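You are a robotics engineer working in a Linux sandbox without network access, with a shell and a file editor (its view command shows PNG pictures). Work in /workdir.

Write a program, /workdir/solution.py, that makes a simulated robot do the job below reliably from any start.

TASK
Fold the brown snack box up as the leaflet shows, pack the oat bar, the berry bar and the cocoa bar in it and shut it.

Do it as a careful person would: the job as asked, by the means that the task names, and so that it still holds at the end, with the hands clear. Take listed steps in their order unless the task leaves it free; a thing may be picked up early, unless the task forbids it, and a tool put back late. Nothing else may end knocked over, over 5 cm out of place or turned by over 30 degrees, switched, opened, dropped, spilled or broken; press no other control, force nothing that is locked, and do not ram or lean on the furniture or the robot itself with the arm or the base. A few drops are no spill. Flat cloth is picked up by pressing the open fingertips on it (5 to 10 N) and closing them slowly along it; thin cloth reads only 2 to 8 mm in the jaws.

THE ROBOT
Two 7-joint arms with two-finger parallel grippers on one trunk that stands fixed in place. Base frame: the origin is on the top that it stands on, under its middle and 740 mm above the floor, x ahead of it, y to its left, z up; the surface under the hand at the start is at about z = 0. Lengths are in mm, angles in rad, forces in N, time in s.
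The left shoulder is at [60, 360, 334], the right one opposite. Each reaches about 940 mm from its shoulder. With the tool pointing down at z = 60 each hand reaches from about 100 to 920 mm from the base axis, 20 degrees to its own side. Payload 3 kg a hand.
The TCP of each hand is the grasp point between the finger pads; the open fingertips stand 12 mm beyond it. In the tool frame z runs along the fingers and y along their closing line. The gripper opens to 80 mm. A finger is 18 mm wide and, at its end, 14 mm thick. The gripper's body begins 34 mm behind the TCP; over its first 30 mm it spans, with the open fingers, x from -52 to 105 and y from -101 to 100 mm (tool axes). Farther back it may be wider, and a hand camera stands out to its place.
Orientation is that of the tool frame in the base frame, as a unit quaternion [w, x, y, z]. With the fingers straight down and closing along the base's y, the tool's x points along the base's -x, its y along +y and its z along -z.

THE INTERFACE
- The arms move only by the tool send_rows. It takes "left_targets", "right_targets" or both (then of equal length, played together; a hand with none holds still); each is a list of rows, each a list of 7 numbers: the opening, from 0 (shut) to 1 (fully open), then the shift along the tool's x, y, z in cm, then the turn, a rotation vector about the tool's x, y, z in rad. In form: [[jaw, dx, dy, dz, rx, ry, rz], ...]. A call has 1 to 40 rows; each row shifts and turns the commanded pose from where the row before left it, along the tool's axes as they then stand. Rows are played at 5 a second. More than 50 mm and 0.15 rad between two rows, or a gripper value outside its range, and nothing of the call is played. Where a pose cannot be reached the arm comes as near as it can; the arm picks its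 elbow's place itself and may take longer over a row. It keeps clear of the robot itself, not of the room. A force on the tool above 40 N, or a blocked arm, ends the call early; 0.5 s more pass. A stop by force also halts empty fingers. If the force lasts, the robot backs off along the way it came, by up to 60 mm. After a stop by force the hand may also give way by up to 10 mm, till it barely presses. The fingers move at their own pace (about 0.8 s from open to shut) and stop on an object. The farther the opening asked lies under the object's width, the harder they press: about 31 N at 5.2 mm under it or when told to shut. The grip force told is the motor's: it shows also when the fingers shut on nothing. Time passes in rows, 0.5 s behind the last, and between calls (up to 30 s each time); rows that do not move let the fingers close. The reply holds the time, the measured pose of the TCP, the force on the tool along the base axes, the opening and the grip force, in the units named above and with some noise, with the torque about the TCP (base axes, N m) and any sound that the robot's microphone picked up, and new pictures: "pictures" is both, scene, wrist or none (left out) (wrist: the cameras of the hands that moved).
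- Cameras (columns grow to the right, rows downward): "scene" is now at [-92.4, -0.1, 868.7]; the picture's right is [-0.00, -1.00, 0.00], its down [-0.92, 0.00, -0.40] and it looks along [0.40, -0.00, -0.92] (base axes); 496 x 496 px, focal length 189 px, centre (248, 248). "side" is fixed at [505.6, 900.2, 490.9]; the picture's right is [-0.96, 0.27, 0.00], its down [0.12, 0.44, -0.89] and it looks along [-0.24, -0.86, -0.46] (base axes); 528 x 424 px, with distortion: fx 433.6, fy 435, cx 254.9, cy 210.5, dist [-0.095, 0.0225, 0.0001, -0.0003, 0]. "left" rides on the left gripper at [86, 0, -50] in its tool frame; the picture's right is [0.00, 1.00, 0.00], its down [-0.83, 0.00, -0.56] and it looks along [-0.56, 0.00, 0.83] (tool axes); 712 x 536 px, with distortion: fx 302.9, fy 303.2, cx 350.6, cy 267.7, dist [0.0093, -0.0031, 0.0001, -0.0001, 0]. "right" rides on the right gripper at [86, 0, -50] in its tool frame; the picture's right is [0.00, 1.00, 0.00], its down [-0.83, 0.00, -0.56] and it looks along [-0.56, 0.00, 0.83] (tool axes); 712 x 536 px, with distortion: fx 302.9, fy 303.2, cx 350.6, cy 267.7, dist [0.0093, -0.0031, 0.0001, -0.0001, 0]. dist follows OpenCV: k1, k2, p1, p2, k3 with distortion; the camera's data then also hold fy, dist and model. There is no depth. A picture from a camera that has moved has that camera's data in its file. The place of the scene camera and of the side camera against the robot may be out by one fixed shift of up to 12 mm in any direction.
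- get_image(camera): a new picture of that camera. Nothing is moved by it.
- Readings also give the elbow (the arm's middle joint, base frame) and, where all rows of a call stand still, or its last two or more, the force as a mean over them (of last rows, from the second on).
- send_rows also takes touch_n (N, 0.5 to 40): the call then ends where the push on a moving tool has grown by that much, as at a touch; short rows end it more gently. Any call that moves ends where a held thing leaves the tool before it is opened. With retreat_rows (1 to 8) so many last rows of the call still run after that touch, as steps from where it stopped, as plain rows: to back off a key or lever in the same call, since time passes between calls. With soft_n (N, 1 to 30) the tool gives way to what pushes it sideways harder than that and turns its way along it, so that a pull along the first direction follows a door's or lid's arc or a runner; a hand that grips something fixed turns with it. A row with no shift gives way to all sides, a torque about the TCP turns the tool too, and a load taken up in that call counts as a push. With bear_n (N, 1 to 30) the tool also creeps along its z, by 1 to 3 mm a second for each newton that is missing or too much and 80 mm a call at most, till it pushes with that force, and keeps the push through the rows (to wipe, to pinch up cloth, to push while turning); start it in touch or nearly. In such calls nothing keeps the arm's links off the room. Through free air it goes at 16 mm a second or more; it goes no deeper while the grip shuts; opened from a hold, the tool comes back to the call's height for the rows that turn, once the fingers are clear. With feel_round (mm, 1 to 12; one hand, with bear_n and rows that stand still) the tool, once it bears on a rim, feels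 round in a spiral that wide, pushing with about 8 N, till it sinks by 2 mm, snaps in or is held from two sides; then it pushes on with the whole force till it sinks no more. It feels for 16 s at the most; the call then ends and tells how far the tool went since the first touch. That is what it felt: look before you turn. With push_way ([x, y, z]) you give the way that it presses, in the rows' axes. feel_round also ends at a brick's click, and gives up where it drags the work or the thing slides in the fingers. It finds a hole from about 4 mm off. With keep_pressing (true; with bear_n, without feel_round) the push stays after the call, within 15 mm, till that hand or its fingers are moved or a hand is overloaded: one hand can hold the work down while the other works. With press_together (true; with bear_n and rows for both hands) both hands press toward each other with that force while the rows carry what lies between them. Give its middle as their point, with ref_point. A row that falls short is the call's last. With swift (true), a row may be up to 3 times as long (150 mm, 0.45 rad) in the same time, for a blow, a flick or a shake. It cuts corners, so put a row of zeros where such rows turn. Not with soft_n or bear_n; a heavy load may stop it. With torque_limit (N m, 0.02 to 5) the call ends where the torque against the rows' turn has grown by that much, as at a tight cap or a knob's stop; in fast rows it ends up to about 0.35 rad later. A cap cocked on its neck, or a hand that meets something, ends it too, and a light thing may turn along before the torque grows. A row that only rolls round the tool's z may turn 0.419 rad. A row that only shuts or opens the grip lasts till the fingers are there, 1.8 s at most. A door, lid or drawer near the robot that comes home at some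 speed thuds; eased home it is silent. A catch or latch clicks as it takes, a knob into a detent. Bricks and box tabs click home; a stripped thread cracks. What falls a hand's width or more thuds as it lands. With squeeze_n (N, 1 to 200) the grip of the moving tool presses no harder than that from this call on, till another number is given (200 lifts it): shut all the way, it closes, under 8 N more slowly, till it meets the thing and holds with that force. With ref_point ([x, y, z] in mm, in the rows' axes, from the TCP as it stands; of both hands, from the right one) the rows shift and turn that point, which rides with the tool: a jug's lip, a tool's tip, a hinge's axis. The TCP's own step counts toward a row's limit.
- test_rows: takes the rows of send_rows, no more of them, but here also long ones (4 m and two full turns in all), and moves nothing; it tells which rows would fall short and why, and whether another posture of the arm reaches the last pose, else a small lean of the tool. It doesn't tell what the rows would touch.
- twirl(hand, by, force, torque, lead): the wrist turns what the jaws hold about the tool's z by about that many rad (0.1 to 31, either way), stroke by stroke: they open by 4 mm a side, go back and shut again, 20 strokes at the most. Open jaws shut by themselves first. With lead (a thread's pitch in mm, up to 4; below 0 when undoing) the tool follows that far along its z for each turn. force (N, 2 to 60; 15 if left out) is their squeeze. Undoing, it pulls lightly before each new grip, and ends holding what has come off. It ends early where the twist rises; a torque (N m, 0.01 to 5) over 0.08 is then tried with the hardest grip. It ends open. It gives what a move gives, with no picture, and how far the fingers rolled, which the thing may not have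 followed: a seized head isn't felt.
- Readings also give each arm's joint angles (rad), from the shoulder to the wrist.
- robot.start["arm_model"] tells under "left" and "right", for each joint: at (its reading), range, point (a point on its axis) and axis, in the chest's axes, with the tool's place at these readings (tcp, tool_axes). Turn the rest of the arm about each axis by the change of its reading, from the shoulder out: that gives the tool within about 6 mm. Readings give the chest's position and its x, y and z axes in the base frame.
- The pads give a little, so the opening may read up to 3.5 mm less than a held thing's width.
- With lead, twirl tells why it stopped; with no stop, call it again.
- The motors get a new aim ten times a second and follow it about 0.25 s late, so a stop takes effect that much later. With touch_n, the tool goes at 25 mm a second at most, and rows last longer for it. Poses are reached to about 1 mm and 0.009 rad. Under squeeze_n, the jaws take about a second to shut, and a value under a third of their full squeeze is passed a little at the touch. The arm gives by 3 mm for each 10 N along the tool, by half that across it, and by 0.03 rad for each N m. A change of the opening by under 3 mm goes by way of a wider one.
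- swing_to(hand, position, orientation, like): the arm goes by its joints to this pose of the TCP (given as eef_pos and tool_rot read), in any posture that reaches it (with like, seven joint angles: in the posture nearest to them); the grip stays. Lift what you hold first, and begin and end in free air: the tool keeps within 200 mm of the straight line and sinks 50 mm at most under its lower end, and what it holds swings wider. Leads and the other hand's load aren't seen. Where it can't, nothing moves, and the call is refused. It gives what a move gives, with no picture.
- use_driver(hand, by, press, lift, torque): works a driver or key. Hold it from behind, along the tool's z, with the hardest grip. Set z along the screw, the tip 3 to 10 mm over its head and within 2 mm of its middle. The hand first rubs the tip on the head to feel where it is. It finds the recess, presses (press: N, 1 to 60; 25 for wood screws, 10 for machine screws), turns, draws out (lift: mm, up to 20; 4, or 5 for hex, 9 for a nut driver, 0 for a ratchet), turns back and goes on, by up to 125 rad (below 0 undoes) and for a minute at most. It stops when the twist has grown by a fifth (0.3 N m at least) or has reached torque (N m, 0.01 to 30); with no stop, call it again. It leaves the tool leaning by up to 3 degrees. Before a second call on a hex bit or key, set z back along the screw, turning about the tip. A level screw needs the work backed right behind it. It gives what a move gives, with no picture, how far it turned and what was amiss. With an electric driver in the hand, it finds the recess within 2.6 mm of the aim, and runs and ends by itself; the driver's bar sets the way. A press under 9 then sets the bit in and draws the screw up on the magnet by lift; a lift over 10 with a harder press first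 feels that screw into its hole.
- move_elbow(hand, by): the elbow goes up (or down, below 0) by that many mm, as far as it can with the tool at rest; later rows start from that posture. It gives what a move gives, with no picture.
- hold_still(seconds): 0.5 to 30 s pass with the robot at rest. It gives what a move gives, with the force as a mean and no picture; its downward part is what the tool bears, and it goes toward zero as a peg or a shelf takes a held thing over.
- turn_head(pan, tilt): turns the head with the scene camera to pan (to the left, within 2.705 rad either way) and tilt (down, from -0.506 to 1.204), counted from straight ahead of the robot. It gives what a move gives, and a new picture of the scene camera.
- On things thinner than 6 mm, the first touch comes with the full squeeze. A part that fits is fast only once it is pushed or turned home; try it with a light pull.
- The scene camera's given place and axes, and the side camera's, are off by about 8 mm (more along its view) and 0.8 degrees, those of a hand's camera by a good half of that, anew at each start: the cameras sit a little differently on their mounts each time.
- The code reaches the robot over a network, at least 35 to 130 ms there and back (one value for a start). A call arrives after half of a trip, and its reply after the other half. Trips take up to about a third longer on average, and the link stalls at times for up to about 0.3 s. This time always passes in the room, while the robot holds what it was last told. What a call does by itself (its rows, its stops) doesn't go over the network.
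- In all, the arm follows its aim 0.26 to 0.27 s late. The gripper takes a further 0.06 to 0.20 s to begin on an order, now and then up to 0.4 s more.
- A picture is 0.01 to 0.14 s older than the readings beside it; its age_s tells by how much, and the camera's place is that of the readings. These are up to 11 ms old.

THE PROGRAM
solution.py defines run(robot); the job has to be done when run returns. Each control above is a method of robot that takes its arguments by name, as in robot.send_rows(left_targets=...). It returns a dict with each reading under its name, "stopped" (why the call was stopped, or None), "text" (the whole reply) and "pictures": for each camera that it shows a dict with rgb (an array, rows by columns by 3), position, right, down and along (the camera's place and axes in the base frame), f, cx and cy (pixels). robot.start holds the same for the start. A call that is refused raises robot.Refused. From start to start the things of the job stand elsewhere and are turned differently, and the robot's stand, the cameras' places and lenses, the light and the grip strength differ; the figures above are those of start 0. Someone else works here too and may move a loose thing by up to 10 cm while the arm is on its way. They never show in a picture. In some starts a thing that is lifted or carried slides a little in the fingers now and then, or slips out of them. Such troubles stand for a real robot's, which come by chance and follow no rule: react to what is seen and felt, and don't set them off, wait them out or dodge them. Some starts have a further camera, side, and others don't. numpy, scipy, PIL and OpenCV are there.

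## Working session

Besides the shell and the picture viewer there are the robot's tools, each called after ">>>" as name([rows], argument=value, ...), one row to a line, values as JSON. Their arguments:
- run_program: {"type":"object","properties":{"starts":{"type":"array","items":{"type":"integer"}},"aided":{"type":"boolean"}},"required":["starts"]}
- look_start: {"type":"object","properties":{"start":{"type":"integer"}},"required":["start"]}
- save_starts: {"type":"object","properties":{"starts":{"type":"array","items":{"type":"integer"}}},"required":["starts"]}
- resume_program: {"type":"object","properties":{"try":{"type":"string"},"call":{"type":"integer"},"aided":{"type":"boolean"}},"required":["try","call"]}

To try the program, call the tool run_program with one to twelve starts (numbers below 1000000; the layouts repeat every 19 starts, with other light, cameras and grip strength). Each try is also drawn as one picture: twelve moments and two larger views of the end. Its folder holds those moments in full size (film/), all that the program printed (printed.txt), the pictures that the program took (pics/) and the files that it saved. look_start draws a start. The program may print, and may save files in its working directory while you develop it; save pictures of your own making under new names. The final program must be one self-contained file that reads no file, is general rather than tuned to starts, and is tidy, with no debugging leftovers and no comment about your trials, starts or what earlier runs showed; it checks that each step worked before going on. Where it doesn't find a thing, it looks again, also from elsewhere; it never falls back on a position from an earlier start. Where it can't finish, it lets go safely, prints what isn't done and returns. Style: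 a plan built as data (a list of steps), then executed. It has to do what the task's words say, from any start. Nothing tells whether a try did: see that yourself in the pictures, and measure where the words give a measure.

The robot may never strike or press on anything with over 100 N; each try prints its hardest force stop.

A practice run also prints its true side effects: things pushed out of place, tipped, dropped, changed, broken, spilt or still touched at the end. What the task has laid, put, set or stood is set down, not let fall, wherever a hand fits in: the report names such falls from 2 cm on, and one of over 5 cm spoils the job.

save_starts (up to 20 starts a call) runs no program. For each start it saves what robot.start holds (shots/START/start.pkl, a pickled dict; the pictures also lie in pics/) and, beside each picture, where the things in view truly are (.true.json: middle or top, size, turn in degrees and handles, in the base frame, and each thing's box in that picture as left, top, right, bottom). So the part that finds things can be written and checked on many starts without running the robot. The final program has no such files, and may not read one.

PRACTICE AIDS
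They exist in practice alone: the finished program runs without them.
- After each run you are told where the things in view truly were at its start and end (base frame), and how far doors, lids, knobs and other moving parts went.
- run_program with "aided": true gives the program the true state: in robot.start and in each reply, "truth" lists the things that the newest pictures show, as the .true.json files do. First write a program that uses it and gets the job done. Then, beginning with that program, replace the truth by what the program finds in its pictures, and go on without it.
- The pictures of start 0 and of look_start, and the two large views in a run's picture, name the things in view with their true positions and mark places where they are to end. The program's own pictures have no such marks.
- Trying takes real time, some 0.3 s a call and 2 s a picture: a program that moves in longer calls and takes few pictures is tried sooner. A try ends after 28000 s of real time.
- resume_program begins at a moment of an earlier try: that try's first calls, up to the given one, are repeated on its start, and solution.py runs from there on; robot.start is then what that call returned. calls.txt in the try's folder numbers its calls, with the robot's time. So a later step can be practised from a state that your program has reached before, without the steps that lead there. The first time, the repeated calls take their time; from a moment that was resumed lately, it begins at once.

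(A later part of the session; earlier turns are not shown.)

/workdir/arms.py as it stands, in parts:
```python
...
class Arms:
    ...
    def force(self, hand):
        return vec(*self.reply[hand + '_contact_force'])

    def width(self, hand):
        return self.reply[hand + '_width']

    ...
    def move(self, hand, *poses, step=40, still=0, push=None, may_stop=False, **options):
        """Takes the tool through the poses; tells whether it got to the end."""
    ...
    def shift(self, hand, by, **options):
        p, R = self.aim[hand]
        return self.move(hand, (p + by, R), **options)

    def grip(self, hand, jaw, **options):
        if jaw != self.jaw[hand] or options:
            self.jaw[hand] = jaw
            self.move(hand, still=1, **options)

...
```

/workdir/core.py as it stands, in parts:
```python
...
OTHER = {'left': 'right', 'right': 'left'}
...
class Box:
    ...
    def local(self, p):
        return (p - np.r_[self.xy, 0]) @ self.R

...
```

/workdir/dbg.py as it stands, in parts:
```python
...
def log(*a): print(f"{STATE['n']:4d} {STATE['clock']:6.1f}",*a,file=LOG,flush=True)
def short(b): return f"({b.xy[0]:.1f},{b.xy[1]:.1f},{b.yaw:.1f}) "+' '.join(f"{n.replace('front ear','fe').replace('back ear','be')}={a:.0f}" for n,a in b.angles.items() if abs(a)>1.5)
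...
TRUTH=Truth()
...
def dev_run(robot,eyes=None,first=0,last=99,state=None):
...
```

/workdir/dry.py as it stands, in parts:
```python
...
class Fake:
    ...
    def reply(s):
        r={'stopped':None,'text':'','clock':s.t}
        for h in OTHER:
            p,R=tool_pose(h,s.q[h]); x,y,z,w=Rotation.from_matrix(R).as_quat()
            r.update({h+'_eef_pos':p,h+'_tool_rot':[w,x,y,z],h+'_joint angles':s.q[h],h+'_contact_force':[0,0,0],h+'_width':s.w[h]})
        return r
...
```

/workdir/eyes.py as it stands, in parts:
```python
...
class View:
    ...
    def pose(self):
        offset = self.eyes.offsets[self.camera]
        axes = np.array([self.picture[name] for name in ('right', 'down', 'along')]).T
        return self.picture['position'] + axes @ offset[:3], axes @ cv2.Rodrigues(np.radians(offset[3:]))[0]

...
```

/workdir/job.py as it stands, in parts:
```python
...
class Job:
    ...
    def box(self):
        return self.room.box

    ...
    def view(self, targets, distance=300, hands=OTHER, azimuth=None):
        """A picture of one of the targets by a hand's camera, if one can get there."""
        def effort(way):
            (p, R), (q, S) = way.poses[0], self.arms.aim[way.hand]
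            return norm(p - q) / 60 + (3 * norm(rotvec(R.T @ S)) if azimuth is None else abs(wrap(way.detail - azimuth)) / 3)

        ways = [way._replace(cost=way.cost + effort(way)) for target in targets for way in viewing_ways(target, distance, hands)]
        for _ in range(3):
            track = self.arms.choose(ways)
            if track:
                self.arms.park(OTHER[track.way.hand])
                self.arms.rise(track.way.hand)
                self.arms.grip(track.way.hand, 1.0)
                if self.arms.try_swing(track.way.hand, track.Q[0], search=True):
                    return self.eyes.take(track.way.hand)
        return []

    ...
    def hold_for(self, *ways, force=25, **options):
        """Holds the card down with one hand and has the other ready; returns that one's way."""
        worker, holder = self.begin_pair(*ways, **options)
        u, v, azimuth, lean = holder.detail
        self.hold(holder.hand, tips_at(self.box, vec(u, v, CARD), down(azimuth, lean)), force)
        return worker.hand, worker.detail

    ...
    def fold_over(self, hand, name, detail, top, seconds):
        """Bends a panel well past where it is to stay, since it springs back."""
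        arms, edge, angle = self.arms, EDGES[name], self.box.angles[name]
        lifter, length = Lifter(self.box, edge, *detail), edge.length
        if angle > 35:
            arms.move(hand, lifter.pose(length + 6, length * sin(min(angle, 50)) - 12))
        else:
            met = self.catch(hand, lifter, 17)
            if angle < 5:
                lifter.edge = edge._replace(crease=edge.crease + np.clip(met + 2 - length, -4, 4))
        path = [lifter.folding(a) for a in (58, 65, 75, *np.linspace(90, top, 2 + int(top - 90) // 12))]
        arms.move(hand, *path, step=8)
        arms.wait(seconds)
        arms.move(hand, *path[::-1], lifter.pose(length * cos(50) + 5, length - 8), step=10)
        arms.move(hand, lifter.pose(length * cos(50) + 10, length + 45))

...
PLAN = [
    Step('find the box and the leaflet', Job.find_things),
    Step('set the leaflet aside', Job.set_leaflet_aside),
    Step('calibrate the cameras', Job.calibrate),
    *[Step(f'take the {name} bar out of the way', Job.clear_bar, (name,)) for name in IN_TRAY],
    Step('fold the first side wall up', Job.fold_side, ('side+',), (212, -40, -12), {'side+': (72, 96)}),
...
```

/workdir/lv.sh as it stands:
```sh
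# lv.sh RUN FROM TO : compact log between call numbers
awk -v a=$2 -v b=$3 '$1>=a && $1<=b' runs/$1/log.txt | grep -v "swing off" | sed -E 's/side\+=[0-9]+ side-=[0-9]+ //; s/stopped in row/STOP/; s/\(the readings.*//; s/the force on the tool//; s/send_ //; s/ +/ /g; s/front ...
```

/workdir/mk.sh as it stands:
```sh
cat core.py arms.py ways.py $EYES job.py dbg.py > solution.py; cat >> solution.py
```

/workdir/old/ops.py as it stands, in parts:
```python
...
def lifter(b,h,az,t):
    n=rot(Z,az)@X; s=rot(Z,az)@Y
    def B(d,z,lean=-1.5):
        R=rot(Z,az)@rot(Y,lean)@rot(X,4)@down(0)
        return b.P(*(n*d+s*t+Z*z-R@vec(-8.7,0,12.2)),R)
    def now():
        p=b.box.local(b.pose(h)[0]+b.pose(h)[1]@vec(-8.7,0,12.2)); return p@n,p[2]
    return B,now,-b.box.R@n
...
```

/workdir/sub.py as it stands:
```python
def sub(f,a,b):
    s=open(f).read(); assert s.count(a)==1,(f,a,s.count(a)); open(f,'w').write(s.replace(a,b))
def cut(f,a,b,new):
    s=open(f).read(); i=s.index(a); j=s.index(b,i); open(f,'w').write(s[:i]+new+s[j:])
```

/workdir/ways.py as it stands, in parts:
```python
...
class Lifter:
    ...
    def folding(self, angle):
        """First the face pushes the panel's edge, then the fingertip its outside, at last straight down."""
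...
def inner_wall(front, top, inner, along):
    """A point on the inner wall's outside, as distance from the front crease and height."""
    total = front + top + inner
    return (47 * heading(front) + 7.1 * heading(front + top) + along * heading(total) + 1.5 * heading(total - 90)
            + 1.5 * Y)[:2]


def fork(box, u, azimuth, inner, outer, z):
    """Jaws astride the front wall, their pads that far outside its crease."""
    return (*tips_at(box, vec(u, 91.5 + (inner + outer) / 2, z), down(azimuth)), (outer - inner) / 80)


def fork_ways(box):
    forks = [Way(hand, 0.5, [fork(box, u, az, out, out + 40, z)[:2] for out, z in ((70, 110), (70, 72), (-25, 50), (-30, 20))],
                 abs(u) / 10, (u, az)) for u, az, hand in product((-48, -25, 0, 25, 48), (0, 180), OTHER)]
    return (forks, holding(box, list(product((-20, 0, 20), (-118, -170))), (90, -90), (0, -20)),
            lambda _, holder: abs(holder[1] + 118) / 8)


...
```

```bash
cd /workdir; paste <(cut -c1-90 runs/105_start65/calls.txt | head -281) <(cut -c1-120 runs/107_start65/calls.txt | head -281) | awk -F'\t' '{split($1,a," "); split($2,b," "); d=a[2]-b[2]; if((d-p)^2>0.1) print $0, d; p=d}' | head; grep -n "STEP" runs/105_start65/log.txt | head -14
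```

```text
102 223.6 s send_rows	102 221.4 s send_rows 2.2
119 247.1 s send_rows	119 243.7 s send_rows 3.4
126 259.9 s send_rows	126 255.1 s send_rows 4.8
154 317.5 s send_rows	154 313.1 s send_rows 4.4
161 335.8 s send_rows	161 331.9 s send_rows 3.9
264 517.7 s send_rows	264 513.0 s send_rows 4.7
272 533.0 s send_rows	272 526.5 s send_rows 6.5
1:   0    0.0 == STEP 0 find_things real 0 cpu 1
10:   7    7.3 == STEP 1 set_leaflet_aside real 18 cpu 6
26:  23   37.0 == STEP 2 calibrate real 49 cpu 11
53:  53  101.0 == STEP 3 clear_bar oat real 174 cpu 32
57:  53  101.0 == STEP 4 clear_bar berry real 188 cpu 36
59:  53  101.0 == STEP 5 clear_bar cocoa real 193 cpu 37
61:  53  101.0 == STEP 6 fold_side side+ real 197 cpu 38
103:  95  207.8 == STEP 7 fold_side side- real 361 cpu 58
146: 137  283.5 == STEP 8 fold_ear front ear- real 457 cpu 65
168: 159  324.0 == STEP 9 fold_ear front ear+ real 518 cpu 74
192: 183  372.4 == STEP 10 fold_ear back ear+ real 571 cpu 83
229: 219  443.8 == STEP 11 fold_ear back ear- real 663 cpu 96
252: 242  486.0 == STEP 12 raise_front real 721 cpu 104
293: 281  546.2 == STEP 13 roll_over real 794 cpu 114
```

```bash
cd /workdir; sh lv.sh 105_start65 95 106 170; sed -n 96,104p runs/107_start65/calls.txt | cut -c1-200
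```

```text
 95 207.8 fit_box [27, 28] (210.5,-40.7,1.6) side+=83 err [ 0.9 -0.3] 0.0 [209. 209.] 3.1s
 95 207.8 == STEP 7 fold_side side- real 361 cpu 58
 95 207.8 begin 37 l[89,0,90,45,1]
 96 211.5 l [ 16.3 2.6 249.6] F [0.4 1.2 0.3] w 39.8
 97 213.6 swing l [89.3 0.4 84.7] F [ 0. 0.2 -0.6] w 39.8
 98 213.6 fit_box [29] (209.4,-41.2,1.5) side+=83 err [-0.2 -0.8] -0.0 [74. 73.] 1.3s
 99 215.1 l [89. -0.4 45.1] F [ 0.1 0.6 -0.7] w 39.8
 100 216.3 l [88.9 -0.2 45. ] F [-0.3 0.2 0.5] w 2.7
 101 221.5 l [ -0.6 -78. 45. ] F [0.5 0.3 2.8] w 2.7
 102 223.6 l [88.9 -1.5 44.9] F [-0. -0.5 -0.1] w 40.4
 103 224.5 l [90. -0.5 83. ] F [ 0.1 -1. -0.2] w 40.4
 104 224.5 fit_box [30] (210.9,-30.3,-90.0) side+=83 err [-2.1 -0.8] 0.2 [81. 81.] 1.3s
 104 224.5 begin 25 l[-65,0]
 105 227.7 l [89.4 0.8 86.3] F [-0.3 0.2 -0.1] w 40.4
 106 228.9 l [89.3 0.9 86.2] F [-0.6 0.2 0.5] w 0.0
96 210.2 s send_rows
97 212.3 s swing_to
98 212.4 s get_image
99 213.8 s send_rows
100 215.1 s send_rows
101 220.3 s send_rows
102 221.4 s send_rows
103 222.4 s send_rows
104 222.5 s get_image
```

```bash
cd /workdir; for f in runs/105_*/log.txt; do awk -v r=${f:5:11} '/STEP/{s=$5" "$6" "$7} /passed its limit/&&!/TROUBLE/&&s!~/^13/{print "--",r,s; print p2; print p1; print} {p2=p1; p1=$0}' $f; done | sed -E 's/\(the readings.*//; s/the force on the tool//; s/send_ //; s/ +/ /g' | cut -c1-190
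```

```text
-- 105_start63 16 fold_on_lid wing+
 459 876.9 r [ 125.6 -270.2 15.2] F [16.3 -2.3 4.1] w 0.1 bear_n=17 | hold [-6.7 4.8 24.1] dq 0.001
 460 879.0 r [ 110.6 -270.2 35.1] F [8. 0.7 1.8] w 0.1 bear_n=17 | hold [-5.7 4.1 25.5] dq 0.001
 461 881.1 r [ 87.7 -270.9 46.5] F [ 1.5 -0.6 -0.3] w 0.1 | hold [-1.3 -0.1 3. ] dq 0.009 stopped in row 7 (left hand): passed its limit at 40 N 
-- 105_start66 16 fold_on_lid wing+
 487 937.9 r [ 123.8 -271. 97.7] F [ 0.1 -0.2 -0.1] w 0.0 | hold [-3.4 3.8 24.1] dq 0.000
 488 940.5 swing r [ 98.9 -569. 370.6] F [ 0.3 -0.2 -0.9] w 0.0 | hold [-4.2 3.9 25.1] dq 0.000
 489 941.4 l [ -57.6 -226. 17.1] F [0.2 0.7 1.3] w 79.6 stopped in row 1 (left hand): passed its limit at 40 N 
-- 105_start67 6 fold_side side+
 185 329.7 r [139.3 -35.4 14.6] F [14.7 -1.6 1.6] w 0.0 bear_n=17 | hold [-6.2 3.9 26. ] dq 0.002
 186 331.7 r [126.1 -35.6 41. ] F [ 8.9 -1. 1.7] w 0.0 bear_n=17 | hold [-7.8 4. 25.7] dq 0.002
 187 333.9 r [ 92.1 -35.7 53.6] F [ 1.4 0.9 -0.3] w 0.0 | hold [-1.4 0.2 0.8] dq 0.005 stopped in row 8 (left hand): passed its limit at 40 N 
-- 105_start68 12 raise_front real
 298 578.7 l [ 12.7 199.9 13.4] F [ 1. 12.2 9.2] w 0.0 bear_n=12 | hold [-3.9 -3.6 23.5] dq 0.001
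 299 580.5 l [ 11.8 192.2 48.2] F [-1.3 5.7 1.2] w 0.0 bear_n=12 | hold [-3.4 -4.8 25.8] dq 0.002
 300 581.4 l [ 12.3 196.6 49.2] F [0.7 0.1 0.2] w 0.0 | hold [0.9 0.2 0.5] dq 0.004 stopped in row 1 (right hand): passed its limit at 40 N 
-- 105_start68 16 fold_on_lid wing+
 513 959.0 r [ 125. -271.6 14.6] F [15.1 -3.3 3.6] w 0.0 bear_n=17 | hold [-4.5 4.1 25.1] dq 0.000
 514 961.0 r [ 109.9 -271.6 35.4] F [ 5.8 -0.3 0.6] w 0.0 bear_n=17 | hold [-4.4 4.1 24.5] dq 0.002
 515 963.0 r [ 87. -271.3 45.5] F [ 0.6 -1.3 -0.2] w 0.0 | hold [-0.8 0.6 2.7] dq 0.007 stopped in row 7 (left hand): passed its limit at 40 N 
-- 105_start74 16 fold_on_lid wing+
 484 956.6 r [ 123.3 -270.6 15.5] F [17. -2.8 5.2] w 0.0 bear_n=17 | hold [-6.2 3.3 26.4] dq 0.000
 485 958.6 r [ 107.9 -270.7 35.5] F [ 5.6 -1.3 0.8] w 0.0 bear_n=17 | hold [-6.2 2.1 26.3] dq 0.000
 486 960.6 r [ 87.1 -271.4 46.3] F [ 2.1 -0.6 -0.6] w 0.0 | hold [-1.3 0.3 3.2] dq 0.009 stopped in row 7 (left hand): passed its limit at 40 N 
```

```bash
cd /workdir; cat > p2.py <<'E'
from sub import *
sub('job.py','''        for _ in range(3):
            self.arms.shift(hand, -Z * (force - self.arms.force(hand)[2]) / 4)
        self.arms.engaged.add(hand)
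''','''        self.press(hand, force)
        self.arms.engaged.add(hand)

    def press(self, hand, force):
        for _ in range(3):
            missing = force - self.arms.force(hand)[2]
            if abs(missing) > 2:
                self.arms.shift(hand, -Z * missing / 4)
''')
sub('job.py','''        path = [lifter.folding(a) for a in (58,''','''        self.press(OTHER[hand], 14)
        path = [lifter.folding(a) for a in (58,''')
E
python p2.py; EYES=eyes.py sh mk.sh <<'E'
def roll_over(self):
    arms, chain = self.arms, ('front', 'top', 'inner')
    hand, (u, azimuth) = self.hold_for(*fork_ways(self.box), force=18, panels=chain)
    def show(t):
        arms.robot.get_image(camera=hand); arms.robot.get_image(camera=OTHER[hand]); T=TRUTH.box
        log('@@',t,short(T),'| tcp',T.local(arms.pose(hand)[0]),'F',arms.force(hand),'w',arms.width(hand),'grip',arms.reply[hand+'_finger_force'],'hold',arms.force(OTHER[hand])[2])
    def go(*points, **options):
        return arms.move(hand, *[fork(self.box, u, azimuth, *point) for point in points], **{'step': 8, **options})
    def behind(front, top, inner, off=0):
        out, z = inner_wall(front, top, inner, 36)
        return out + 14.3 + off, out + 54.3 + off, z
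    front, top, inner = (self.box.angles[name] for name in chain)
    if front + top + inner > 240:
        go((-30, 15, 75), (-30, 15, 12), step=20)
    else:
        go(behind(front, top, inner, 12), step=40)
        go(behind(front, top, inner), behind((front + 83) / 2, top + 3, inner + 1),
           behind(83, min(top + 12, 66), min(inner + 4, 12)), behind(84, 72, 13), behind(85, 80, 15))
        go((-25, 33, 52), step=40, still=1)
        go((-24, 33, 39), *[(-23, outer, 38) for outer in (26, 19, 12, 5)], still=1)
        go((-26, 2, 28), (-30, 2, 18), (-30, 2, 11))
    self.press(OTHER[hand],1.5); show('down')
    def squeeze():
        for inside in (-23, -16, -9):
            go((inside, 2, 11), still=2, may_stop=True); show(inside)
        go((-3, -3, 11), step=40, still=4, squeeze_n=24, may_stop=True); show('sq')
    squeeze()
    for name,f in (('repress',lambda:self.press(OTHER[hand],18)),('fwd',lambda:arms.shift(hand,2.5*Y,still=3,may_stop=True)),('up',lambda:arms.shift(hand,2.5*Z,still=3,may_stop=True)),
                   ('again',lambda:(go((-28,2,11),squeeze_n=200,may_stop=True),self.press(OTHER[hand],18),squeeze())),('again',lambda:(go((-28,2,14),squeeze_n=200,may_stop=True),self.press(OTHER[hand],18),squeeze()))):
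        if arms.width(hand)>=12: f(); show('REMEDY '+name); print('remedy',name,arms.width(hand))
    self.press(OTHER[hand],18)
    if arms.width(hand) < 12:
        for jaw, rows in ((0.0, 14), (0.2, 10)):
            arms.grip(hand, jaw, squeeze_n=6, may_stop=True)
            arms.move(hand, still=rows, bear_n=24, may_stop=True)
    arms.grip(hand, 0.4, squeeze_n=200, may_stop=True)
PLAN[13]=PLAN[13]._replace(action=roll_over)
def run(robot): dev_run(robot, Eyes)
E
python -c "import solution" && rm -f log.txt looks.pkl
```

```text
(no output)
```

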